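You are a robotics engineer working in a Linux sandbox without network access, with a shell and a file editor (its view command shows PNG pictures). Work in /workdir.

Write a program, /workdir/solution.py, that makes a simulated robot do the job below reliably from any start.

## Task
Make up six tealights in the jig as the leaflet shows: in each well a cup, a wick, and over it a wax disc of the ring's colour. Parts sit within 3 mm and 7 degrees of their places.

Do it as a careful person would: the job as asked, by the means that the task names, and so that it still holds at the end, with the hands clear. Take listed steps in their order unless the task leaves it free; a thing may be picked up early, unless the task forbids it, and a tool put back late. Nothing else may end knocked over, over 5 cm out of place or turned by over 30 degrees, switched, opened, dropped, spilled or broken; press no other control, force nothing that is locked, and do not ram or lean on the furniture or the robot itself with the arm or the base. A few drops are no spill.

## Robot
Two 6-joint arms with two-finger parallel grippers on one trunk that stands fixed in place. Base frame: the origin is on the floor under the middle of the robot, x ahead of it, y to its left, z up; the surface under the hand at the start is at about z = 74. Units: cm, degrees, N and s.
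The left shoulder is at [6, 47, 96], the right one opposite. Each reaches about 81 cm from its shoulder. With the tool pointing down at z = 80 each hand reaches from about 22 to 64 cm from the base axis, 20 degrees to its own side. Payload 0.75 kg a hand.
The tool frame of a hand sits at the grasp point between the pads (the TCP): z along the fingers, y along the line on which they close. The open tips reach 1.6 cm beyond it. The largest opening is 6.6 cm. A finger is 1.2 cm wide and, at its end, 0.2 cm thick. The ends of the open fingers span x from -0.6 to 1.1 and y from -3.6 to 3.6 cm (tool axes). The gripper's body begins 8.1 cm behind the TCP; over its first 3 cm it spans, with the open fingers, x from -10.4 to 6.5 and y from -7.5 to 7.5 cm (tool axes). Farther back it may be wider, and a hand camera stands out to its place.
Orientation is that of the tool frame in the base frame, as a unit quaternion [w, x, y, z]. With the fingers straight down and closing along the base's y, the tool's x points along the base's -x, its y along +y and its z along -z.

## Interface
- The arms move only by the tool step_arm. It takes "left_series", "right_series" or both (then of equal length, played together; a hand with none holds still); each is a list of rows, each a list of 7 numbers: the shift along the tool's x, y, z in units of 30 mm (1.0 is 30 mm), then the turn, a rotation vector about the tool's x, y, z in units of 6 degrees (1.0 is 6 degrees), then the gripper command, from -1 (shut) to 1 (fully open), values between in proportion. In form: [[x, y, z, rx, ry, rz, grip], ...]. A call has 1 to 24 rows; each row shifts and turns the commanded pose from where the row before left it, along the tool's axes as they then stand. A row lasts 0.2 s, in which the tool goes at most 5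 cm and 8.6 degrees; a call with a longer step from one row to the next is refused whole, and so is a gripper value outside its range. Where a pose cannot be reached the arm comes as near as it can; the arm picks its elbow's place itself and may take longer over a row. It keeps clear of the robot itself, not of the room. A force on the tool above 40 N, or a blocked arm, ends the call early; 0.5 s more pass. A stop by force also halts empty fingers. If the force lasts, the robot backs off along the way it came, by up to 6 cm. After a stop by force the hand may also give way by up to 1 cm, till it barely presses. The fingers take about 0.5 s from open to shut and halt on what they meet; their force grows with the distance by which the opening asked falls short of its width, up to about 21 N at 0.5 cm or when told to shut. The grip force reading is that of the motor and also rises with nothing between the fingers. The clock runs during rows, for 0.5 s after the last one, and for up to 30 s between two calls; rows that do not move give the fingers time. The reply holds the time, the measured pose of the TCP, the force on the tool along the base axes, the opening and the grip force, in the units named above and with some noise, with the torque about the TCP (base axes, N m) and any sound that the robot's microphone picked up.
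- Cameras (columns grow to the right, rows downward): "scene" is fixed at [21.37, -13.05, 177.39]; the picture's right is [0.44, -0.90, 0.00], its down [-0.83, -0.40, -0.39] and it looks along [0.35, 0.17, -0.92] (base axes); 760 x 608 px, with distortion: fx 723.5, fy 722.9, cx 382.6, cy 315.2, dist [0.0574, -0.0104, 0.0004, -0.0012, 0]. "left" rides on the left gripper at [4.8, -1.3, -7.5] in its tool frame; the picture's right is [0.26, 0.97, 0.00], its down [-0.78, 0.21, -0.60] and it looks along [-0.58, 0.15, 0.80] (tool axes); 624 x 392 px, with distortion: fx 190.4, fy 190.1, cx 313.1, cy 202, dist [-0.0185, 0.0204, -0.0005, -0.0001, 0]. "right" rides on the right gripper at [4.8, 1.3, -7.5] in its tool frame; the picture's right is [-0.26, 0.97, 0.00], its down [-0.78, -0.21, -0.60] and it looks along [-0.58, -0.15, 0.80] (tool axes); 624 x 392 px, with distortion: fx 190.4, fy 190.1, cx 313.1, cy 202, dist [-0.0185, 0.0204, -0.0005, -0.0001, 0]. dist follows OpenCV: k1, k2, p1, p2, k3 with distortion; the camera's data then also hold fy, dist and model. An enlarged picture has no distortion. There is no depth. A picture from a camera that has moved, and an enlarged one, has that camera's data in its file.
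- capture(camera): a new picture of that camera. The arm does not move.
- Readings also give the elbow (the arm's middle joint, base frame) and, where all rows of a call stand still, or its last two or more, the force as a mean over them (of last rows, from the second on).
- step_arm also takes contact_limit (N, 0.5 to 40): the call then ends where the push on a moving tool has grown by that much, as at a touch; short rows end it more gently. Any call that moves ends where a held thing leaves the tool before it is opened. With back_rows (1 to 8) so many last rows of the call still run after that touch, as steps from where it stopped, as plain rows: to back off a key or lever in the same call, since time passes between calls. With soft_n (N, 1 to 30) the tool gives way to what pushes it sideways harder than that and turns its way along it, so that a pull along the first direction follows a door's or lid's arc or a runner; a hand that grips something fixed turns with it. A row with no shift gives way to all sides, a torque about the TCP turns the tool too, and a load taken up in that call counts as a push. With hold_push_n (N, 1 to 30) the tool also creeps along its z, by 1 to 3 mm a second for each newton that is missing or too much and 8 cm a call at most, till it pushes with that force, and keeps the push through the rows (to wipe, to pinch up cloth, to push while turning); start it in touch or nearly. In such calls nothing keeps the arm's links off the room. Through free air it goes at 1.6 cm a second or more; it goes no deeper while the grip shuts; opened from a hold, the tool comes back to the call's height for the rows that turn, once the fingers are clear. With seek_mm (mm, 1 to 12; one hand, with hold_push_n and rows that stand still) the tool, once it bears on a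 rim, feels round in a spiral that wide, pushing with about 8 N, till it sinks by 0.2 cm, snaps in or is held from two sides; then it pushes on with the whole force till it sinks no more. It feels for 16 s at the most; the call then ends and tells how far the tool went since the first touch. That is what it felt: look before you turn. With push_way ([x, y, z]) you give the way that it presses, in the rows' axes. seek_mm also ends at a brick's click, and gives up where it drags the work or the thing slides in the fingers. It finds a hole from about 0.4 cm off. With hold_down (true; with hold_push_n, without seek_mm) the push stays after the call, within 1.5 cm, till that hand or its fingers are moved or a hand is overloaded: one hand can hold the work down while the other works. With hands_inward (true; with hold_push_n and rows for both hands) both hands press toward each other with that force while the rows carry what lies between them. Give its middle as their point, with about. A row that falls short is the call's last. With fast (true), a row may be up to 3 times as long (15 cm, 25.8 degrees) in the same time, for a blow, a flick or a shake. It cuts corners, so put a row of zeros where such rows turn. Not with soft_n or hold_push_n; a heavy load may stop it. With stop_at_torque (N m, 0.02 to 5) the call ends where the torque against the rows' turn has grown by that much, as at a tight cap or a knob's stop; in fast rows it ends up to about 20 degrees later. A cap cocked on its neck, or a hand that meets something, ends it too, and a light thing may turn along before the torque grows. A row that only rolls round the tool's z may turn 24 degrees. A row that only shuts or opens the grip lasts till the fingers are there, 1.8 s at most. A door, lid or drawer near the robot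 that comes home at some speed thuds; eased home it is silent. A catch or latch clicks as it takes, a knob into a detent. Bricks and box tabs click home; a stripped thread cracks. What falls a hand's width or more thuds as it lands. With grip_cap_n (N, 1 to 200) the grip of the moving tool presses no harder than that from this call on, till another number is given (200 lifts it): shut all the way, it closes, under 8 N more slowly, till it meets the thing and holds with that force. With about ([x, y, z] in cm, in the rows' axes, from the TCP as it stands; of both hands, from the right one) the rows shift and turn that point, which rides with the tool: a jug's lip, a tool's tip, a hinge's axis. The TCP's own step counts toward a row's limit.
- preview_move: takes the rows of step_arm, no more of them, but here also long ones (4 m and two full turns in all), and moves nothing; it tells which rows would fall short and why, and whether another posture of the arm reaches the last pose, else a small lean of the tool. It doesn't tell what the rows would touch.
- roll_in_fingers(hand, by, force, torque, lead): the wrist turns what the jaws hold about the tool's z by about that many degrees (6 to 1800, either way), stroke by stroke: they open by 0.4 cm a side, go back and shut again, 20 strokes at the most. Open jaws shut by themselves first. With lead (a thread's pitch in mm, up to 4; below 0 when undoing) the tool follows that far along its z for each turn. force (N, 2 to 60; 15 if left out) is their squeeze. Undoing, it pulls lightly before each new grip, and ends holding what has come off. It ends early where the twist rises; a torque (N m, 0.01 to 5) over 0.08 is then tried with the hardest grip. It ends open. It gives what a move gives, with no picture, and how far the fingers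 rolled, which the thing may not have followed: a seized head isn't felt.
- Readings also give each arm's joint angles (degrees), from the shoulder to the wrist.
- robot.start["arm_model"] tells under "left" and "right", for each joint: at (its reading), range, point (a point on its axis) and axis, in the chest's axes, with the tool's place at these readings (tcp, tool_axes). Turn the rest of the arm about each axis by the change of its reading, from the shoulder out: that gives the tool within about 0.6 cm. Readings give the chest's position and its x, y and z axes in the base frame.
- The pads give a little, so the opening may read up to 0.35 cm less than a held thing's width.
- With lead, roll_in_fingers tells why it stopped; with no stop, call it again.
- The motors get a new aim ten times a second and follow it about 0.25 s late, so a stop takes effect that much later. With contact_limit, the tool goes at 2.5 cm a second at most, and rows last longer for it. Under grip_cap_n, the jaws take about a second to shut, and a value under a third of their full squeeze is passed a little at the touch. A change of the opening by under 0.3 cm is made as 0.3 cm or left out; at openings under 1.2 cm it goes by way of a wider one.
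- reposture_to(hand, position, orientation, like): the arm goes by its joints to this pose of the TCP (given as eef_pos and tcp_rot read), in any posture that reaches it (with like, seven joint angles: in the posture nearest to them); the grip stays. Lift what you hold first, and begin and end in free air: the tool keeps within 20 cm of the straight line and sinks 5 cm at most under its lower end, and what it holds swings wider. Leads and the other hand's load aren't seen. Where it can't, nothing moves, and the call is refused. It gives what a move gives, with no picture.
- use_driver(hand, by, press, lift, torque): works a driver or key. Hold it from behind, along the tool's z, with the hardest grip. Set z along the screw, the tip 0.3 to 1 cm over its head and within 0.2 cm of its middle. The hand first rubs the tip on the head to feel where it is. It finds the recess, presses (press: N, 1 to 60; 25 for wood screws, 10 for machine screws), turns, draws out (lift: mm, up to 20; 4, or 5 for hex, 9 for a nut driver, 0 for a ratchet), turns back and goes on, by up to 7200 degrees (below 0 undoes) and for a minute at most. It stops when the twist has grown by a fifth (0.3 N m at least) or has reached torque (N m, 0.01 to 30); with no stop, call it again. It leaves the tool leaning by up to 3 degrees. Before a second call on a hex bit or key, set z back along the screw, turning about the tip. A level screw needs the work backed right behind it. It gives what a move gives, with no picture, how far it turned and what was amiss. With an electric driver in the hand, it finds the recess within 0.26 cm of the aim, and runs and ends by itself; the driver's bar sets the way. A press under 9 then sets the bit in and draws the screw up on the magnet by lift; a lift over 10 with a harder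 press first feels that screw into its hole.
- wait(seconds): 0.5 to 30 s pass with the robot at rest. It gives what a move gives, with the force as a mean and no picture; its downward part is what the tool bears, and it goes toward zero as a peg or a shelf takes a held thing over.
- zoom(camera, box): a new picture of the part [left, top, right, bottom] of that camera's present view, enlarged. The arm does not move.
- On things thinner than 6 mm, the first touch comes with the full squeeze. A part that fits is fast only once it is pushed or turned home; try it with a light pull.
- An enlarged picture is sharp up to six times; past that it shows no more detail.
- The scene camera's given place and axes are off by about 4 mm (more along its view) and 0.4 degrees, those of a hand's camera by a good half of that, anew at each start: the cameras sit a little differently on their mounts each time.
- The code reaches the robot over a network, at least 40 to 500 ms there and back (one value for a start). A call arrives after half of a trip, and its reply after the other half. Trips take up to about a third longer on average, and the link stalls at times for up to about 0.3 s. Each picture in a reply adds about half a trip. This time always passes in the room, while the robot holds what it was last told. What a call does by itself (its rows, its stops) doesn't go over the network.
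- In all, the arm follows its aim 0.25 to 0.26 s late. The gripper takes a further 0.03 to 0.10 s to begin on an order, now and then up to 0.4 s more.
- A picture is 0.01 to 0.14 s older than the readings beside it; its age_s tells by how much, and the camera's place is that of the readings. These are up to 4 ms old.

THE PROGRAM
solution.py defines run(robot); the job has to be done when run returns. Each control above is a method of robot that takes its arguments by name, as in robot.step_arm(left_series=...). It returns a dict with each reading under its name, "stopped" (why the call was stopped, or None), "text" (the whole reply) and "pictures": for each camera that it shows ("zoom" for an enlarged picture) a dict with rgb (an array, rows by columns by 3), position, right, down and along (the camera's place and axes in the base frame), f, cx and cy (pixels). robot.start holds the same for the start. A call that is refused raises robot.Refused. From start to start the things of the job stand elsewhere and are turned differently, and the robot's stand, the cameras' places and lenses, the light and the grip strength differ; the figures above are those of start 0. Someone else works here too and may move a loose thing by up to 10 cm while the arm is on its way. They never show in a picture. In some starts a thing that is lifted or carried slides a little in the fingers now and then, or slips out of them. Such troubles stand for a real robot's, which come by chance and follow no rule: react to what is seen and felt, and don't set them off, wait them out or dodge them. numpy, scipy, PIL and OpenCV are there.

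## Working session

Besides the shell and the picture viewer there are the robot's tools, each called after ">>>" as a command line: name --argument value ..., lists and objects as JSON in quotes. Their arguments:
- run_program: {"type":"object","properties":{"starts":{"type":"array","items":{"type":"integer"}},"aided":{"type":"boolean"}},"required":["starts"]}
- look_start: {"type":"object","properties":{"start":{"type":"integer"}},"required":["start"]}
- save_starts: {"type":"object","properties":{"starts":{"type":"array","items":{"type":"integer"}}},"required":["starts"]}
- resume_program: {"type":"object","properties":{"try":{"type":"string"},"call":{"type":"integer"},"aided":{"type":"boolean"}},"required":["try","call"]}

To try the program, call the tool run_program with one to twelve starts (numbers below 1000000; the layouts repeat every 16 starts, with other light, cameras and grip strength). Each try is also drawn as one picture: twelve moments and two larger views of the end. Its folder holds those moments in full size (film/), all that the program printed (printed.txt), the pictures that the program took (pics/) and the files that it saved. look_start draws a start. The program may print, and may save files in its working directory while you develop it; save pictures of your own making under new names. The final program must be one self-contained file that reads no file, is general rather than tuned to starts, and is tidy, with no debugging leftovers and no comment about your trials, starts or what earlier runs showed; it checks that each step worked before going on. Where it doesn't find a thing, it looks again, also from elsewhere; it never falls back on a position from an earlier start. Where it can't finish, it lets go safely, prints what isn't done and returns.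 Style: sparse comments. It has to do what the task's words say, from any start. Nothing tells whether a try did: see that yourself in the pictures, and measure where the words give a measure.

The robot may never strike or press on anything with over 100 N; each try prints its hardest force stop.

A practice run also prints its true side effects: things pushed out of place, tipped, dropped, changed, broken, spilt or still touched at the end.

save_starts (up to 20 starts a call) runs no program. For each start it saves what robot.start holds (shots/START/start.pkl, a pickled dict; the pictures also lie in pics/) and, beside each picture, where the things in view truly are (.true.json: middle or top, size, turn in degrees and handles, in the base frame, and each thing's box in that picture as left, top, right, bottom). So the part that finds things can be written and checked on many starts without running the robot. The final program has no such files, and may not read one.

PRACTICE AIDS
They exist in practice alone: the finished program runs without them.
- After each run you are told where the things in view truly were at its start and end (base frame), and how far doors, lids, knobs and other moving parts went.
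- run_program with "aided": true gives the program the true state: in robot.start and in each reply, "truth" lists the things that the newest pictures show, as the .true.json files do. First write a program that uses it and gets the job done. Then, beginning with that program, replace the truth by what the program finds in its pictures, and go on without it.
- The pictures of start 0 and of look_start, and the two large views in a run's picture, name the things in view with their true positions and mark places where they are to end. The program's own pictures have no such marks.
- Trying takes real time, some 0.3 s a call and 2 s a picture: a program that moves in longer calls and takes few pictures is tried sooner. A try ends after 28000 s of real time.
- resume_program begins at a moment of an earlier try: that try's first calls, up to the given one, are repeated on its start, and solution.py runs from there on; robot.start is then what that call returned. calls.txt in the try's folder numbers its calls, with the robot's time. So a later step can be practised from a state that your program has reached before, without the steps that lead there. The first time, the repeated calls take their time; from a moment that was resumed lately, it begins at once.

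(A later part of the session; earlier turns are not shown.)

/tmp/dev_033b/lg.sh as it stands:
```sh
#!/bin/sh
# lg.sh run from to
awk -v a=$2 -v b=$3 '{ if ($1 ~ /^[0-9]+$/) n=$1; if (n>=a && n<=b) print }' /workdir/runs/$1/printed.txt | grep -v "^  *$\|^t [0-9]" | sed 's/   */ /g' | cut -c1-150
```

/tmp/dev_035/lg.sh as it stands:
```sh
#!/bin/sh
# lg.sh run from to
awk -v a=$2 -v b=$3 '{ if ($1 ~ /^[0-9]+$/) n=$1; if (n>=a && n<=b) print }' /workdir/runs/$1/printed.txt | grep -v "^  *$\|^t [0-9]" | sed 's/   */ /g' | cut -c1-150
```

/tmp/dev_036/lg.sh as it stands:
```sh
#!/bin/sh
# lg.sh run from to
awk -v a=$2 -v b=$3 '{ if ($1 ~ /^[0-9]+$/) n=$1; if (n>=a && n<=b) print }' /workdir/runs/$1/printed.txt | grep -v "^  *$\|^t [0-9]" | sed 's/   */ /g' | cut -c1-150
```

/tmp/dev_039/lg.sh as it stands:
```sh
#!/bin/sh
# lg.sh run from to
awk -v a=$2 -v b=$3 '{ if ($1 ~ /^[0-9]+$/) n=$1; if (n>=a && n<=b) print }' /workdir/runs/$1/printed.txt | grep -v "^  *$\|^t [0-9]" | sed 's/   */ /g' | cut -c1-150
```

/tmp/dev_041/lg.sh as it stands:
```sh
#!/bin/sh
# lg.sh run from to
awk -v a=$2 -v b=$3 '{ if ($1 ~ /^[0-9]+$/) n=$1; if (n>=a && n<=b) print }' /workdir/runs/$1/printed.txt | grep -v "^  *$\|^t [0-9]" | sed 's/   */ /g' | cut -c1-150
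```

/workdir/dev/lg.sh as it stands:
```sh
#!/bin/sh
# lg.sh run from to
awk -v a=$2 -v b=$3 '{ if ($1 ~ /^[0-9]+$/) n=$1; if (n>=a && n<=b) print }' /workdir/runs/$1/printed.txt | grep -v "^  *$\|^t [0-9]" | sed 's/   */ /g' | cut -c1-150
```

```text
                                                                                                                                                                                                                                                                                                                                                                                                                                                                                                                                                                                                                                                                                                                                                                                                                                                                                                                                                                                                                                                                                                                                                                                                                                                                                                                                                                                                                                                                                                                                                                                                                                                                                                                                                                                                                                                                                                                                                                            
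t 1636 placed 18 events: 146 the right hand is held up; 149 SA; 322 SA

start 62: the program ran to its end; ended at 1337 s after 854 calls; force stops 0; side effects: none; picture: runs/044_start62/film.png
truly, at the start (base frame, cm): tealight jig middle [49.7, 6.1, 75.1], turned -5.0 degrees; tealight cup middle [55.9, 27.2, 75.6], turned 99.0 degrees; wick middle [68.7, 33.4, 75.7], turned -75.0 degrees; cream wax disc middle [67.3, -17.6, 75.5], turned -6.0 degrees; tealight cup middle [49.0, 27.0, 75.6], turned -98.0 degrees; wick middle [61.5, 25.1, 76.6], turned -52.0 degrees; red wax disc middle [48.2, -14.1, 75.5], turned -91.0 degrees; tealight cup middle [49.4, 17.4, 75.4], turned 90.0 degrees; wick middle [65.0, 32.3, 76.6], turned 81.0 degrees; green wax disc middle [53.2, -30.6, 75.5], turned -79.0 degrees; tealight cup middle [57.7, 41.0, 75.3], turned 40.0 degrees; wick middle [53.1, -24.7, 76.6], turned 175.0 degrees; red wax disc middle [54.1, -10.5, 75.5], turned 74.0 degrees; tealight cup middle [61.2, 17.4, 75.5], turned 78.0 degrees; wick middle [61.7, -24.9, 76.6], turned -134.0 degrees; green wax disc middle [60.7, -31.6, 75.5], turned -66.0 degrees
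truly, at the end (base frame, cm): tealight jig middle [50.6, 5.9, 75.1], turned 4.0 degrees; tealight cup middle [50.8, 2.7, 76.3], turned 70.0 degrees; wick middle [56.8, 9.6, 77.4], turned -106.0 degrees; cream wax disc middle [56.9, 9.6, 76.3], turned 17.0 degrees; tealight cup middle [50.4, 9.2, 76.3], turned -121.0 degrees; wick middle [43.7, 8.7, 77.4], turned -111.0 degrees; red wax disc middle [50.7, 2.7, 76.3], turned -69.0 degrees; tealight cup middle [44.1, 2.2, 76.3], turned 70.0 degrees; wick middle [50.3, 9.1, 77.4], turned 46.0 degrees; green wax disc middle [57.3, 3.0, 76.3], turned -46.0 degrees; tealight cup middle [56.9, 9.6, 76.3], turned -25.0 degrees; wick middle [44.1, 2.3, 77.4], turned -124.0 degrees; red wax disc middle [43.7, 8.7, 76.3], turned 108.0 degrees; tealight cup middle [57.3, 3.0, 76.3], turned 87.0 degrees; wick middle [50.7, 2.7, 77.4], turned -97.0 degrees; green wax disc middle [50.3, 9.1, 76.3], turned -13.0 degrees
, 3) [-6.7, -8.6, 3.6]
 322  1241 SEATED 5 <cdisc [40.72  4.12 75.76] t0@139 s0.54> off [-0.02  0.04 -0.02]
 323  1259 stroke [26.    7.42 76.22] [ 0.32 -0.95] 2.25 False from [34.26  0.64 76.22] 0.86
 324  1277 stroke [24.96 -7.37 76.18] [0.9  0.43] 6.00 False from [34.35 -0.56 76.18] 7.55
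 325  1295 stroke [27.28 -5.23 76.18] [0.88 0.47] 6.00 False from [36.62  0.59 76.18] 9.84
 326  1311 stroke [31.73 -2.21 76.2 ] [0.85 0.53] 6.00 False from [40.96  2.93 76.2 ] 13.93
 327  1328 stroke [35.44  7.16 76.19] [0.83 0.55] 5.25 False from [46.37  5.88 76.19] 15.39
                                                                                                                                                                                                                                                                                                                                                                                                                                                                                                                                                                                                                                                                                                                                                                                                                                                                                                                                                                                                                                                                                                                                                                                                                                                                                                                                                                                                                                                                                                                                                                                                                                                                                                                                                                                                                                                                                                                                                                            
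t 1336 placed 18 events: 291 SA

start 63: the program ran to its end; ended at 1789 s after 1005 calls; force stops 0; side effects: none; picture: runs/044_start63/film.png
truly, at the start (base frame, cm): tealight jig middle [48.3, 9.3, 75.1], turned 10.0 degrees; tealight cup middle [48.8, 39.9, 75.6], turned 113.0 degrees; wick middle [52.5, 47.3, 74.4], turned 3.0 degrees; cream wax disc middle [68.5, -21.0, 75.4], turned 99.0 degrees; tealight cup middle [67.3, 34.8, 75.6], turned -168.0 degrees; wick middle [59.0, 39.6, 76.6], turned 51.0 degrees; red wax disc middle [46.0, -6.8, 75.4], turned 39.0 degrees; tealight cup middle [67.4, 22.0, 75.3], turned -89.0 degrees; wick middle [49.8, 26.1, 76.6], turned -125.0 degrees; green wax disc middle [58.4, -8.0, 75.5], turned 11.0 degrees; tealight cup middle [54.5, 41.0, 75.6], turned 90.0 degrees; wick middle [66.5, -15.0, 76.6], turned 55.0 degrees; red wax disc middle [47.9, -25.2, 75.5], turned -91.0 degrees; tealight cup middle [67.3, 28.3, 75.6], turned -62.0 degrees; wick middle [52.1, -20.9, 76.6], turned 72.0 degrees; green wax disc middle [67.1, -9.5, 75.5], turned 109.0 degrees
truly, at the end (base frame, cm): tealight jig middle [47.7, 9.3, 75.1], turned 15.0 degrees; tealight cup middle [40.4, 10.6, 76.3], turned 61.0 degrees; wick middle [40.4, 10.7, 77.4], turned 138.0 degrees; cream wax disc middle [53.2, 14.1, 76.3], turned -145.0 degrees; tealight cup middle [42.1, 4.3, 76.3], turned 114.0 degrees; wick middle [53.2, 14.0, 77.4], turned 14.0 degrees; red wax disc middle [48.4, 6.1, 76.3], turned 36.0 degrees; tealight cup middle [54.9, 7.8, 76.3], turned -99.0 degrees; wick middle [46.8, 12.3, 77.4], turned -160.0 degrees; green wax disc middle [46.7, 12.3, 76.3], turned 26.0 degrees; tealight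 cup middle [53.1, 14.1, 76.3], turned 41.0 degrees; wick middle [54.8, 7.7, 77.4], turned 82.0 degrees; red wax disc middle [40.3, 10.6, 76.3], turned -91.0 degrees; tealight cup middle [48.5, 6.1, 76.3], turned -89.0 degrees; wick middle [42.1, 4.4, 77.4], turned 97.0 degrees; green wax disc middle [54.8, 7.8, 76.3], turned 174.0 degrees
ED 4 <gdisc [41.59  0.18 75.75] t0@-153 s0.44> off [-0.02  0.04 -0.01]
 375  1742 stroke [25.5  -4.79 76.21] [0.8 0.6] 6.00 False from [34.26  1.13 76.21] 18.92
 376  1760 stroke [28.45 -1.3  76.19] [0.8 0.6] 6.00 False from [37.67  3.27 76.19] 18.63
 377  1778 stroke [33.38  2.09 76.21] [0.81 0.58] 6.00 False from [42.69  6.49 76.21] 17.65
                                                                                                                                                                                                                                                                                                                                                                                                                                                                                                                                                                                                                                                                                                                                                                                                                                                                                                                                                                                                                                                                                                                                                                                                                                                                                                                                                                                                                                                                                                                                                                                                                                                                                                                                                                                   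                                                                                                                                                                                         
t 1787 placed 18 events: 228 SA; 243 NS 1; 245 CENTRED disc; 247 NS 1; 249 CENTRED disc; 251 NS 1; 255 NS 1; 257 CENTRED disc; 259 NS 1; 261 CENTRED disc; 263 NS 1; 267 NS 1; 269 CENTRED disc; 271 NS 1; 273 CENTRED disc; 336 SA; 354 NS 5; 356 CENTRED disc

start 73: the program ran to its end; ended at 1870 s after 1020 calls; force stops 0; side effects: none; picture: runs/044_start73/film.png
truly, at the start (base frame, cm): tealight jig middle [49.8, -3.2, 75.1], turned -98.0 degrees; tealight cup middle [54.1, 30.7, 75.6], turned -68.0 degrees; wick middle [60.0, 11.7, 75.7], turned 143.0 degrees; cream wax disc middle [47.0, -20.0, 75.5], turned -69.0 degrees; tealight cup middle [65.6, 12.4, 75.3], turned -27.0 degrees; wick middle [65.0, 27.6, 76.6], turned -150.0 degrees; red wax disc middle [66.8, -34.6, 75.5], turned 99.0 degrees; tealight cup middle [43.5, 12.3, 75.4], turned 86.0 degrees; wick middle [58.3, 38.1, 74.4], turned -171.0 degrees; green wax disc middle [57.2, -33.3, 75.5], turned 128.0 degrees; tealight cup middle [57.9, 19.1, 75.6], turned 74.0 degrees; wick middle [66.3, -26.8, 76.6], turned -180.0 degrees; red wax disc middle [47.3, -35.0, 75.5], turned -90.0 degrees; tealight cup middle [63.0, 35.3, 75.6], turned 156.0 degrees; wick middle [59.5, -40.6, 75.8], turned 2.0 degrees; green wax disc middle [57.4, -24.0, 75.5], turned 72.0 degrees
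truly, at the end (base frame, cm): tealight jig middle [49.3, -4.3, 75.1], turned -95.0 degrees; tealight cup middle [46.5, 2.5, 76.3], turned -106.0 degrees; wick middle [53.0, 1.9, 77.4], turned 125.0 degrees; cream wax disc middle [46.5, 2.5, 76.3], turned -34.0 degrees; tealight cup middle [51.9, -11.2, 76.3], turned -5.0 degrees; wick middle [45.9, -4.1, 77.4], turned 176.0 degrees; red wax disc middle [53.0, 1.9, 76.3], turned 152.0 degrees; tealight cup middle [45.9, -4.0, 76.3], turned 88.0 degrees; wick middle [46.4, 2.5, 77.4], turned -136.0 degrees; green wax disc middle [45.3, -10.5, 76.3], turned 163.0 degrees; tealight cup middle [52.5, -4.6, 76.3], turned 56.0 degrees; wick middle [51.8, -11.2, 77.4], turned -139.0 degrees; red wax disc middle [45.9, -4.0, 76.3], turned -33.0 degrees; tealight cup middle [53.1, 1.9, 76.3], turned 107.0 degrees; wick middle [45.2, -10.5, 77.4], turned -8.0 degrees; green wax disc middle [52.4, -4.6, 76.3], turned 109.0 degrees
 1824 stroke [28.21  3.8  76.2 ] [ 0.87 -0.49] 6.00 False from [34.56  0.41 76.2 ] 78.40
 416  1842 stroke [33.04 -0.72 76.22] [ 0.97 -0.25] 5.25 False from [39.72 -2.45 76.22] 75.50
 417  1860 stroke [36.29 -5.51 76.17] [ 0.95 -0.32] 6.00 False from [44.14 -3.86 76.17] 71.27
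                                                                                                                                                                                                                                                                                                                                                                                                                                                                                                                                                                                                                                                                                                                                                                                                                                                                                                                                                                                                                                                                                                                                                                                                                                                                                                                                                                                                                                                                                                                                                                                                                                                                                                                                                                                                                                                                                                                                                                            
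t 1868 placed 18 events: 148 SA; 170 the wick is not in the fingers as it was; 173 SA; 237 the wick is not in the fingers as it was; 240 SA; 249 STOPPED stopped in row 4 (righ; 249 stopped in row 4 (right hand): the held thing left the tool; the commanded pose is now the measured one; 282 SA; 390 NS 4; 391 no disc there

start 83: the program ran to its end; ended at 1836 s after 1102 calls; force stops 0; side effects: none; picture: runs/044_start83/film.png
truly, at the start (base frame, cm): tealight jig middle [56.7, -4.0, 75.1], turned 180.0 degrees; tealight cup middle [45.8, 30.9, 75.6], turned -90.0 degrees; wick middle [65.8, 37.2, 74.4], turned -148.0 degrees; cream wax disc middle [58.2, -20.0, 75.5], turned 164.0 degrees; tealight cup middle [41.5, 12.0, 75.3], turned -83.0 degrees; wick middle [66.8, 10.8, 74.4], turned -146.0 degrees; red wax disc middle [49.0, -21.1, 75.5], turned -92.0 degrees; tealight cup middle [62.0, 12.4, 75.4], turned 71.0 degrees; wick middle [60.1, 34.2, 76.6], turned 172.0 degrees; green wax disc middle [55.5, -31.1, 75.5], turned -100.0 degrees; tealight cup middle [55.7, 32.2, 75.6], turned 10.0 degrees; wick middle [59.7, -28.6, 76.6], turned 174.0 degrees; red wax disc middle [63.1, -34.2, 75.5], turned -113.0 degrees; tealight cup middle [66.7, 28.0, 75.6], turned 53.0 degrees; wick middle [66.1, -39.1, 76.6], turned 109.0 degrees; green wax disc middle [66.9, -17.3, 75.3], turned 14.0 degrees
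truly, at the end (base frame, cm): tealight jig middle [56.1, -4.2, 75.1], turned -178.0 degrees; tealight cup middle [49.4, -1.2, 76.3], turned -143.0 degrees; wick middle [62.4, -0.7, 77.4], turned -139.0 degrees; cream wax disc middle [62.5, -0.7, 76.3], turned 172.0 degrees; tealight cup middle [56.0, -0.9, 76.3], turned -68.0 degrees; wick middle [55.9, -1.0, 77.4], turned 60.0 degrees; red wax disc middle [62.7, -7.2, 76.3], turned -77.0 degrees; tealight cup middle [62.8, -7.3, 76.3], turned 96.0 degrees; wick middle [49.4, -1.3, 77.4], turned 119.0 degrees; green wax disc middle [56.1, -7.4, 76.3], turned -54.0 degrees; tealight cup middle [62.6, -0.7, 76.3], turned -18.0 degrees; wick middle [49.6, -7.6, 77.4], turned -138.0 degrees; red wax disc middle [55.9, -1.0, 76.3], turned -64.0 degrees; tealight cup middle [56.2, -7.4, 76.3], turned -2.0 degrees; wick middle [56.1, -7.4, 77.4], turned 161.0 degrees; green wax disc middle [49.4, -1.2, 76.3], turned 87.0 degrees
[ 0.89 -0.46] 6.00 False from [37.18  0.45 76.23] -9.17
 422  1793 stroke [32.34  1.39 76.21] [ 0.89 -0.45] 6.00 False from [42.21 -1.53 76.21] -8.78
 423  1810 stroke [37.72 -1.69 76.16] [ 0.89 -0.45] 6.00 False from [47.79 -3.25 76.16] -8.80
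 424  1826 stroke [42.47 -9.36 76.16] [ 1.   -0.08] 3.75 False from [53.08 -4.68 76.16] -4.63
                                                                                                                                                                                                                                                                                                                                                                                                                                                                                                                                                                                                                                                                                                                                                                                                                                                                                                                                                                                                                                                                                                                                                                                                                                                                                                                                                                                                                                                                                                                                                                                                                                                                                                                                                                                                                                                                                                                                                                            
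t 1835 placed 18 events: 92 the cup is not in the fingers as it was; 94 no cup there; 221 SA; 243 STOPPED stopped in row 6 (left; 243 stopped in row 6 (left hand): the held thing left the tool; the commanded pose is now the measured one; 276 SA; 311 SA; 384 SA
```

```bash
cd /workdir; sh dev/lg.sh 044_start68 312 350; echo ...; sh dev/lg.sh 044_start68 400 480
```

```text
 312 1376 grasp right tilt 0 beta 0 [-0. 0. 2.1] q [ 48. 48. -96. 3. 42. 4.] room [0.38]
 312 1386 settle [0. 0. 0.2] (0.1, 0.06, 6) [-2.1, -3.3, -1.8]
 314 1394 held [-0.06 -0. 2.2 ] beta 1 d [-0.03 -0. 0.08] 0.3 deg s0.84 w 3.36
 319 1404 held [-0.05 -0. 2.22] beta 0 d [ 0.01 -0. 0.02] 0.9 deg s0.70 w 3.36
 321 1404 jig d [0. 0.03 0.02] -0.02 deg q0.48
 321 1404 SEATED 2 <wick [35.22 -2.74 75.65] t0@-31 s0.63> off [ 0.04 0.02 -0. ]
 322 1411 settle [0.2 0.1 0.4] (0.05, 0.12, 16) [-2.4, -2.5, -2.2]
 322 1412 settle [-0. -0.5 -0.7] (0.3, 0.5, 3) [-0.3, -0.6, 2.8]
 322 1414 settle [-0. -0.4 -0. ] (0.05, 0.12, 12) [0.1, -0.4, 3.0]
 322 1420 settle [1.8 1.9 3.3] (0.12, 0.08, 3) [-3.1, -3.8, -2.3]
 324 1428 NOT SEATED 2 <rdisc [35.13 -2.81 75.98] t0@-143 s0.06> off [-0.06 -0.05 0.23]
 325 1428 ident <rdisc [35.25 -2.59 76.26] t23@-116 s0.68> hover 0.05
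 326 1443 settle [ 0.1 -1.7 -0.9] (0.1, 0.06, 6) [2.4, 4.7, -2.4]
 326 1452 CENTRED disc
 328 1461 NOT SEATED 2 <rdisc [35.15 -2.78 75.99] t0@176 s0.11> off [-0.04 -0.02 0.23]
 329 1461 ident <rdisc [35.12 -2.69 76.28] t16@-108 s0.68> hover 0.27
 330 1473 settle [0.4 0.3 0.3] (0.1, 0.06, 6) [5.2, 6.2, -1.5]
 330 1482 CENTRED disc
 332 1488 NOT SEATED 2 <rdisc [35.14 -2.75 75.69] t0@-166 s0.04> off [-0.05 0.01 -0.06]
 333 1488 ident <rdisc [35.14 -2.69 76.34] t20@-101 s0.72> hover 0.21
 336 1493 SEATED 2 <rdisc [35.16 -2.78 75.55] t0@-88 s0.32> off [-0.04 -0.02 -0.2 ]
 339 1499 ident <cdisc [ 54.23 -23.02 74.96] t0@-122 s0.93> hover 0.06
 340 1499 grasp right tilt 15 beta 15 [0.4 0. 2.21] q [ 25. 37. -74. 2. 39. 2.] room [0.38]
 340 1508 settle [0.3 0.1 0.1] (0.1, 0.06, 6) [-6.2, -3.0, -1.5]
 342 1516 held [0.46 0.01 2.32] beta 16 d [0.04 0.01 0.11] 1.5 deg s0.80 w 3.33
 347 1528 held [0.45 0.02 2.37] beta 16 d [-0.01 0. 0.05] 0.1 deg s0.64 w 3.33
 349 1528 jig d [-0.02 -0. 0.02] 0.15 deg q0.70
 349 1528 SEATED 5 <wick [40.92 4.54 75.67] t0@-126 s0.60> off [-0.03 0.04 -0. ]
 350 1531 settle [-0.2 0.3 -0.1] (0.05, 0.12, 16) [2.2, 2.7, 4.0]
 350 1533 settle [0.6 0.1 0.2] (0.3, 0.5, 3) [2.2, 2.9, 3.1]
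 350 1542 settle [0. 0.2 0.6] (0.05, 0.12, 12) [3.3, 4.9, -0.9]
 350 1546 settle [-0.5 -0.5 0.4] (0.12, 0.08, 3) [-5.4, -9.4, -1.9]
...
 400 1745 grasp right tilt 15 beta 15 [ 0.4 -0. 2.21] q [ 13. 18. -36. 1. 58. 9.] room [0.38]
 400 1758 settle [0.1 0.1 0.1] (0.1, 0.06, 6) [13.1, 3.2, -0.5]
 402 1766 held [ 0.23 -0.01 2.16] beta 15 d [-0.18 -0.01 -0.05] 0.6 deg s0.82 w 3.36
 407 1780 held [ 0.22 -0.01 2.17] beta 15 d [-0. -0. 0.01] 0.0 deg s0.77 w 3.36
 409 1780 jig d [0.01 0.02 0.02] 0.09 deg q0.60
 409 1780 SEATED 1 <wick [28. 3.04 75.67] t0@106 s0.55> off [0.05 0.04 0. ]
 410 1792 settle [ 0.2 0. -0.1] (0.05, 0.12, 16) [-0.4, 0.0, -0.4]
 410 1794 settle [-1.4 0.2 -1.4] (0.3, 0.5, 3) [1.9, 2.9, 3.4]
 410 1798 settle [-0.3 0.1 0. ] (0.05, 0.12, 12) [1.0, 2.7, -1.8]
 410 1799 settle [-0.2 -0.3 0.1] (0.12, 0.08, 3) [0.0, 2.3, 6.5]
 412 1807 NOT SEATED 1 <rdisc [27.93 3. 75.77] t0@-152 s-0.03> off [-0.01 -0.01 -0. ]
no disc there
 433 1815 survey [34.79 0.45 76.2 ] 6.31 [0, 0, 2] [0, 0, 2]
 436 1865 ident <gdisc [ 32.4 -15.91 74.07] t0@53 s0.85> hover 0.07
 437 1865 grasp right tilt 7 beta 8 [ 0.2 -0. 2.18] q [ 48. 51. -103. 3. 31. 1.] room [0.38]
 437 1874 settle [-0.5 -0.4 -0.2] (0.1, 0.06, 6) [-6.8, -7.3, 2.6]
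 439 1882 held [ 0.14 -0. 2.26] beta 8 d [ 0.05 -0. 0.09] 1.4 deg s0.78 w 3.36
 444 1893 held [ 0.14 -0. 2.27] beta 8 d [-0. -0. 0.01] 0.2 deg s0.71 w 3.36
 446 1893 jig d [0.03 0.01 0.02] -0.01 deg q0.62
 446 1893 SEATED 3 <wick [34.38 3.82 75.67] t0@-14 s0.63> off [-0.09 0.06 -0. ]
 447 1899 settle [-0.2 -0.3 0.6] (0.05, 0.12, 16) [2.6, 2.9, -1.1]
 447 1901 settle [ 0.7 -0.8 -0.2] (0.3, 0.5, 3) [-1.0, -1.2, 2.9]
 447 1904 settle [-0.1 -0.4 0.3] (0.05, 0.12, 12) [-1.6, -3.8, -1.2]
 447 1907 settle [-0.4 -0.1 -0.7] (0.12, 0.08, 3) [2.0, 3.0, 3.0]
 449 1914 SEATED 3 <gdisc [34.39 3.73 75.68] t0@178 s0.53> off [-0.1 -0.02 -0.09]
 452 1927 NOT SEATED 1 <rdisc [28.02 2.87 75.84] t0@-72 s0.05> off [ 0.06 -0.13 0.07]
 453 1927 ident <rdisc [27.74 2.79 76.58] t21@50 s0.69> hover 0.42
 454 1939 settle [0.1 0.3 0. ] (0.1, 0.06, 6) [-2.3, 1.8, -0.4]
 454 1948 CENTRED disc
 456 1953 NOT SEATED 1 <rdisc [28.01 2.93 75.82] t0@-70 s0.15> off [ 0.04 -0.07 0.05]
 457 1953 ident <rdisc [27.78 2.88 76.49] t19@47 s0.75> hover 0.38
 458 1963 settle [ 0.7 -0.1 -0.2] (0.1, 0.06, 6) [-1.3, 3.9, 2.4]
 458 1972 CENTRED disc
 460 1977 NOT SEATED 1 <rdisc [27.95 3. 75.77] t0@-105 s0.09> off [-0.01 -0.01 0. ]
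 461 1977 ident <rdisc [27.72 2.93 76.48] t21@49 s0.73> hover 0.34
 462 1977 grasp left tilt 2 beta 23 [ 0.67 -0. 2.34] q [ -63. 38. -70. 1. 58. -117.] room [-0.23]
 464 1988 NOT SEATED 1 <rdisc [28.06 3.09 75.81] t0@40 s-0.04> off [0.09 0.08 0.04]
 465 1988 ident <rdisc [27.73 2.92 76.48] t20@46 s0.71> hover 0.35
 466 2000 settle [-0.6 0.1 -0.1] (0.1, 0.06, 6) [-3.1, 5.3, 2.6]
 466 2009 CENTRED disc
 468 2019 NOT SEATED 1 <rdisc [28.04 2.99 75.8 ] t0@-4 s0.02> off [ 0.08 -0.01 0.03]
 469 2019 ident <rdisc [27.76 2.85 76.44] t20@41 s0.71> hover 0.30
 470 2030 settle [-0.9 0.2 0. ] (0.1, 0.06, 6) [-2.9, 5.6, 1.7]
 470 2039 CENTRED disc
 472 2048 NOT SEATED 1 <rdisc [28. 2.94 75.78] t0@-62 s0.08> off [ 0.04 -0.07 0.01]
 473 2048 ident <rdisc [27.72 2.92 76.5 ] t21@37 s0.69> hover 0.33
 474 2048 grasp left tilt 1 beta 23 [ 0.67 -0. 2.34] q [ -63. 38. -71. 1. 58. -105.] room [-0.22]
 474 2059 settle [ 0.2 -0. -0.2] (0.1, 0.06, 6) [-1.5, 1.8, -0.9]
 474 2064 STOPPED stopped in row 5 (left hand): the held thing left the tool; the commanded pose is now the measured one
stopped in row 5 (left hand): the held thing left the tool; the commanded pose is now the measured one
```

```bash
cd /workdir && cat dev/p4_parts.py
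```

```text
# ---------------------------------------------------------------- parts

@dataclass(eq=False)
class Shape:
    """A turned part. Its pose is the middle of its underside and the direction of its axis."""
    name: str
    radius: float
    height: float
    circles: tuple
    pinch: float  # how far from its axis the fingers meet
    seat: float  # its height over the floor of a well
    drop: float  # the most that it may fall into its seat

    def outline(self, p, R, view, in_cup=False):
        """Points and tangents of the edges that the view can show; a shiny cup swallows all but stem and hole."""
        axis, eye = R[:, 2], view.position - p
        sunk = in_cup and axis[2] > 0.96
        front = unit(eye - (eye @ axis) * axis)
        side, above, away = np.cross(axis, front), eye @ axis, eye @ front
        points, tangents = [], []
        for radius, height, kind in self.circles:
            angle = np.linspace(0, 2 * np.pi, int(16 + 22 * radius), endpoint=False)[:, None]
            out = np.cos(angle) * front + np.sin(angle) * side
            point, facing = radius * out + height * axis, np.cos(angle[:, 0]) * away > radius
            mouth = point + (eye - point) * (self.height - height) / max(above - height, 1e-3)
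            seen = {'top': facing | (above > height), 'bottom': facing | (above < height),
                    'on top': above > height + 0.2 * away, 'beneath': above < height - 0.2 * away,
                    'inside': norm(mouth - self.height * axis, axis=1) < self.radius - 0.1,
                    'plate': facing | (abs(above) > 0.25 * away)}[kind]
            seen = seen & np.full(len(point), kind == 'on top' or not sunk)
            points.append(point[seen])
            tangents.append(np.cross(axis, out)[seen])
        radius, low = (STEM, 0.45) if self is WICK else (self.radius, 0.1)
        if away > 1.5 * radius and not (sunk and self is DISC):
            count = int(8 * (self.height - low) * away / norm(eye)) + 1
            heights = np.linspace(low, self.height - 0.1, count + 2)[1:-1, None]
            for sign in (-1, 1):
                out = radius / away * front + sign * np.sqrt(1 - (radius / away) ** 2) * side
                points.append(radius * out + heights * axis)
                tangents.append(np.tile(axis, (count, 1)))
        if self is WICK:
            onward = unit(np.cross(side, eye - self.height * axis))
            onward *= np.sign(onward @ axis + 1e-9)
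            angle = np.linspace([-1], [1], 4 + int(8 * away / norm(eye)))
            points.append((self.height - STEM) * axis + STEM * (np.cos(angle) * onward + np.sin(angle) * side))
            tangents.append(np.cos(angle) * side - np.sin(angle) * onward)
        points, tangents = p + np.vstack(points), np.vstack(tangents)
        seen = view.shows(points)
        return points[seen], tangents[seen], None


STEM = 0.115
# A cup would be crushed by a grip across it, so it is taken by its wall.
CUP = Shape('cup', 1.84, 1.5,
            ((1.84, 1.5, 'top'), (1.81, 0.03, 'bottom'), (1.77, 0.1, 'inside'), (0.88, 0.15, 'inside')),
            pinch=1.8, seat=0, drop=0.35)
WICK = Shape('wick', 0.735, 3.4, ((0.735, 0.05, 'plate'),), pinch=0, seat=0.1, drop=0.25)
DISC = Shape('disc', 1.7, 1.2, ((1.7, 1.2, 'top'), (1.7, 0, 'bottom'), (0.22, 1.2, 'on top'),
                                (1.06, 0, 'beneath'), (0.22, 0.44, 'beneath')),
             pinch=0, seat=0.2, drop=1.1)
SHAPES = CUP, WICK, DISC


@dataclass(eq=False)
class Part:
    shape: Shape
    p: np.ndarray
    R: np.ndarray
    score: float = 0.0
    colour: str = ''
    in_cup: bool = False

    @property
    def axis(self):
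        return self.R[:, 2]

    @property
    def middle(self):
        return self.p + self.axis * self.shape.height / 2

    @property
    def tilt(self):
        return angle_between(self.axis, UP)

    def outline(self, p, R, view):
        return self.shape.outline(p, R, view, self.in_cup)

    def surface(self):
        """Points on the part's outside."""
        shape, out = self.shape, heading(np.arange(48) * np.pi / 24) @ self.R.T
        rings = {WICK: [(0, h) for h in np.linspace(0, WICK.height, 18)], CUP: [(CUP.radius, CUP.height)],
                 DISC: [(r, DISC.height) for r in np.linspace(DISC.radius, 0.3, 4)]}[shape]
        return self.p + np.vstack([r * out + h * self.axis for r, h in [(shape.radius, 0)] + rings])

    def flipped(self):
        return replace(self, p=self.p + self.shape.height * self.axis, R=upright(-self.axis))

    def carried(self, p, R):
        """The part moved from a thing's own frame into the base frame."""
        return replace(self, p=p + R @ self.p, R=R @ self.R)

    def relative(self, p, R):
        return self.carried(-R.T @ p, R.T)


def cone(*rings):
    """Directions given as rings of (tilt, count)."""
    return np.vstack([np.sin(rad(tilt)) * heading(np.arange(count) * 2 * np.pi / count) + np.cos(rad(tilt)) * UP
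                      for tilt, count in rings])


USUAL = {CUP: cone((0, 1), (24, 8)), DISC: cone((0, 1), (26, 8)), WICK: cone((0, 1), (42, 16), (101, 36))}
RESTING = {CUP: cone((0, 1), (90, 24)), DISC: cone((0, 1), (90, 24), (180, 1)), WICK: cone((0, 1), (101, 36))}
LEANING = {CUP: cone((22, 12), (55, 12)), DISC: cone((25, 12), (55, 12)),
           WICK: cone(*((tilt, int(34 * np.sin(rad(tilt)))) for tilt in (12, 24, 35, 46, 57, 68, 79, 90, 112, 124)))}


def upright(axis):
    """A frame with this z axis and a level y axis."""
    side = unit(np.cross(UP, axis + [1e-4, 0, 0]))
    return np.stack([np.cross(side, axis), side, axis], -1)


def likeness(shape, axes, view, centre, reach, in_cup):
    """A patch of the view, and for each axis and pixel of it how well a part with its middle there fits."""
    patch, size = view.patch(centre, reach + 0.2, 11), 29
    field = cv2.GaussianBlur(np.dstack([patch.grain()] + [patch.ridges(7)] * (shape is WICK)), (0, 0), 0.8)
    whole, maps = replace(patch, free=np.ones_like(patch.free)), []

    def cells(points):
        return tuple(np.clip(np.round(patch.project(points) - patch.centre).astype(int) + size, 0, 2 * size).T[::-1])

    for axis in axes:
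        foot = centre - axis * shape.height / 2
        points, tangents, _ = shape.outline(foot, upright(axis), whole, in_cup)
        template = np.zeros((2 * size + 1, 2 * size + 1, field.shape[2]), np.float32)
        np.add.at(template[..., :2], cells(points), patch.expected_grain(points, tangents) / (len(points) + 10))
        if shape is WICK:
            onward = np.linspace(0.35, 1, 8)[:, None] * unit(axis - (axis @ patch.axes[:, 2]) * patch.axes[:, 2])
            np.add.at(template[..., 2], cells(foot + np.linspace(0.8, 3.2, 20)[:, None] * axis), 0.025)
            np.add.at(template[..., 2], cells(np.vstack([foot - onward, foot + WICK.height * axis + onward])), -0.03)
        maps.append(cv2.matchTemplate(field, template, cv2.TM_CCORR))
    return replace(patch, centre=patch.centre - size), np.array(maps)


def match(shape, axes, views, centre, reach, count, in_cup=False):
    """The poses within reach of the centre whose outlines best follow the edges. Only a second view gives depth."""
    (patch, scores), *others = [likeness(shape, axes, view, centre, reach + 2.6, in_cup) for view in views]
    rays = np.indices(scores.shape[1:])[::-1].transpose(1, 2, 0) - patch.centre
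    rays = np.dstack([rays / patch.f, np.ones(scores.shape[1:])]) @ patch.axes.T
    depths = norm(centre - patch.position) + (np.linspace(-2, 2, 17) if others else np.zeros(1))
    middles, scores = patch.position + depths[:, None, None, None] * rays, scores[:, None]
    for other, maps in others:
        u, v = np.clip(np.round(other.project(middles)).astype(int), 0, maps.shape[1] - 1).transpose(3, 0, 1, 2)
        scores = scores + maps[:, v, u]
    depth, scores, found = scores.argmax(1), scores.max(1) / len(views), []
    for _ in range(count):
        k, v, u = best = np.unravel_index(scores.argmax(), scores.shape)
        foot = middles[depth[best], v, u] - axes[k] * shape.height / 2
        found.append(Part(shape, foot, upright(axes[k]), scores[best], in_cup=in_cup))
        near, alike = (6, 17) if reach < 3 else (12, 181)
        scores[angle_between(axes, axes[k]) < alike, max(v - near, 0):v + near + 1, max(u - near, 0):u + near + 1] = -1
    return found


def agreement(part, views):
    """How well the edges in the views run along the part's outline, from 0 to 1."""
    values = []
    for view in views:
        patch = view.patch(part.middle, 2.6, min(20, view.f / norm(part.middle - view.position)))
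        points, tangents, _ = part.outline(part.p, part.R, patch)
        pixels = tuple(np.round(patch.project(points)[:, ::-1]).astype(int).T)
        values.append(dot(cv2.GaussianBlur(patch.grain(), (0, 0), 0.7)[pixels], patch.expected_grain(points, tangents)))
    values = np.concatenate(values)
    return float(values.sum() / (len(values) + 4 * len(views)))


def refine(part, views, spans=(0.3, 0.18, 0.1, 0.06), stiffness=(4, 4, 4, 10, 10, 10)):
    p, R, _ = align(part.outline, part.p, part.R, views, spans, stiffness)
    part = replace(part, p=p, R=R)
    return replace(part, score=agreement(part, views))


def face(part, view):
    """Log colours over the end of a cup or disc that is turned to the camera."""
    end = part.middle + np.sign(part.axis @ (view.position - part.middle)) * part.axis * part.shape.height / 2
    points = end + np.linspace(0.55, 1.35, 4)[:, None, None] * (heading(np.arange(16) * np.pi / 8) @ part.R.T)
    return np.log(view.colour(points) + 5)[view.shows(points)]


def colour_name(redness):
    return 'red' if redness > 0.22 else 'green' if redness < -0.14 else 'cream'


def stem_shows(wick, view, on_mat):
    """Whether a pale yellow line runs along the wick and ends at its tip, unlike a mat's brown edge or a scratch."""
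    side = np.cross(wick.axis, unit(view.position - wick.middle))
    points = wick.p + np.r_[np.linspace(1, 3.2, 12), 3.6, 3.72, 3.85, 4.2, 4.6][:, None, None] * wick.axis
    points = points + np.array([[-0.3], [0.3], [-0.06], [0], [0.06]]) * unit(side)
    colours, seen = np.log(view.colour(points) + 5), view.shows(points[:, 3])
    red, yellow = colours[..., 0], colours[..., 0] - colours[..., 2]
    brighter, yellower = (x[:, 2:].max(1, keepdims=True) - x[:, :2] for x in (red, yellow))
    if wick.tilt < 10:
        return norm(side) < 0.3 or np.mean(((yellower.max(1) > 0.06) | (brighter.max(1) > 0.6))[:12] & seen[:12]) > 0.3
    stem = seen & (brighter.min(1) > (0.55 if on_mat else -0.04)) & (yellower.min(1) > 0.02) & (yellower.max(1) < 0.3)
    stem &= on_mat | (yellower.min(1) > 0.07)
    return stem[:12].sum() > max(0.45 * seen[:12].sum(), 2) and (wick.tilt < 60 or stem[12:].sum() < 2)


def ends_show(wick, view):
    """From 0 to 1, how well the foot stands out on both sides and the stem's colour stops at the tip."""
    def differ(a, b):
        step = np.log(view.colour(a) + 5).mean(1) - np.log(view.colour(b) + 5).mean(1)
        change = 0.4 * abs(step.mean(-1)) + np.ptp(step, axis=-1)
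        return np.where(view.shows(a).all(1) & view.shows(b).all(1), np.clip(change / 0.12 - 0.25, 0, 1), 0.5)

    sight = unit(view.position - wick.middle)
    side, short = unit(np.cross(wick.axis, sight)), np.array([[-0.06], [0], [0.06]])
    across = np.array([[[-1]], [[1]]]) * side
    foot = differ(*(wick.p + 0.04 * wick.axis + (radius + short) * across for radius in (0.55, 0.95))).min()
    stem, tip = (wick.p + (height + short[None]) * wick.axis for height in (2.4, 3.22))
    beyond = wick.p + WICK.height * wick.axis + (0.25 + short[None]) * np.cross(sight, side)
    return (foot + min(1 - differ(stem, tip)[0], differ(stem, beyond)[0])) / 2


def plausible(part, view, on_mat):
    """Whether the colours fit: wax is even, a cup is uneven and grey."""
    if part.shape is WICK:
        return stem_shows(part, view, on_mat)
    colours = face(part, view)
    if len(colours) < 16:
        return False
    spread = np.subtract(*np.percentile(colours[:, 1], (88, 12)))
    if part.shape is DISC:
        return spread < (0.08 if view.tool is None else 0.25)
    bright = np.exp(np.percentile(colours[:, 1], 70)) > 0.45 * np.percentile(view.image[::8, ::8, 1], 90)
    return bright and spread > 0.08 and np.ptp(np.median(colours, 0)) < 0.3


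def distinct(parts):
    """The best of each cluster of sightings."""
    kept = []
    for part in sorted(parts, key=lambda part: 0.08 * (part.tilt > 10) - part.score):
        if all(norm((part.middle - other.middle)[:2]) > 1.9 for other in kept):
            kept.append(part)
    return kept
```

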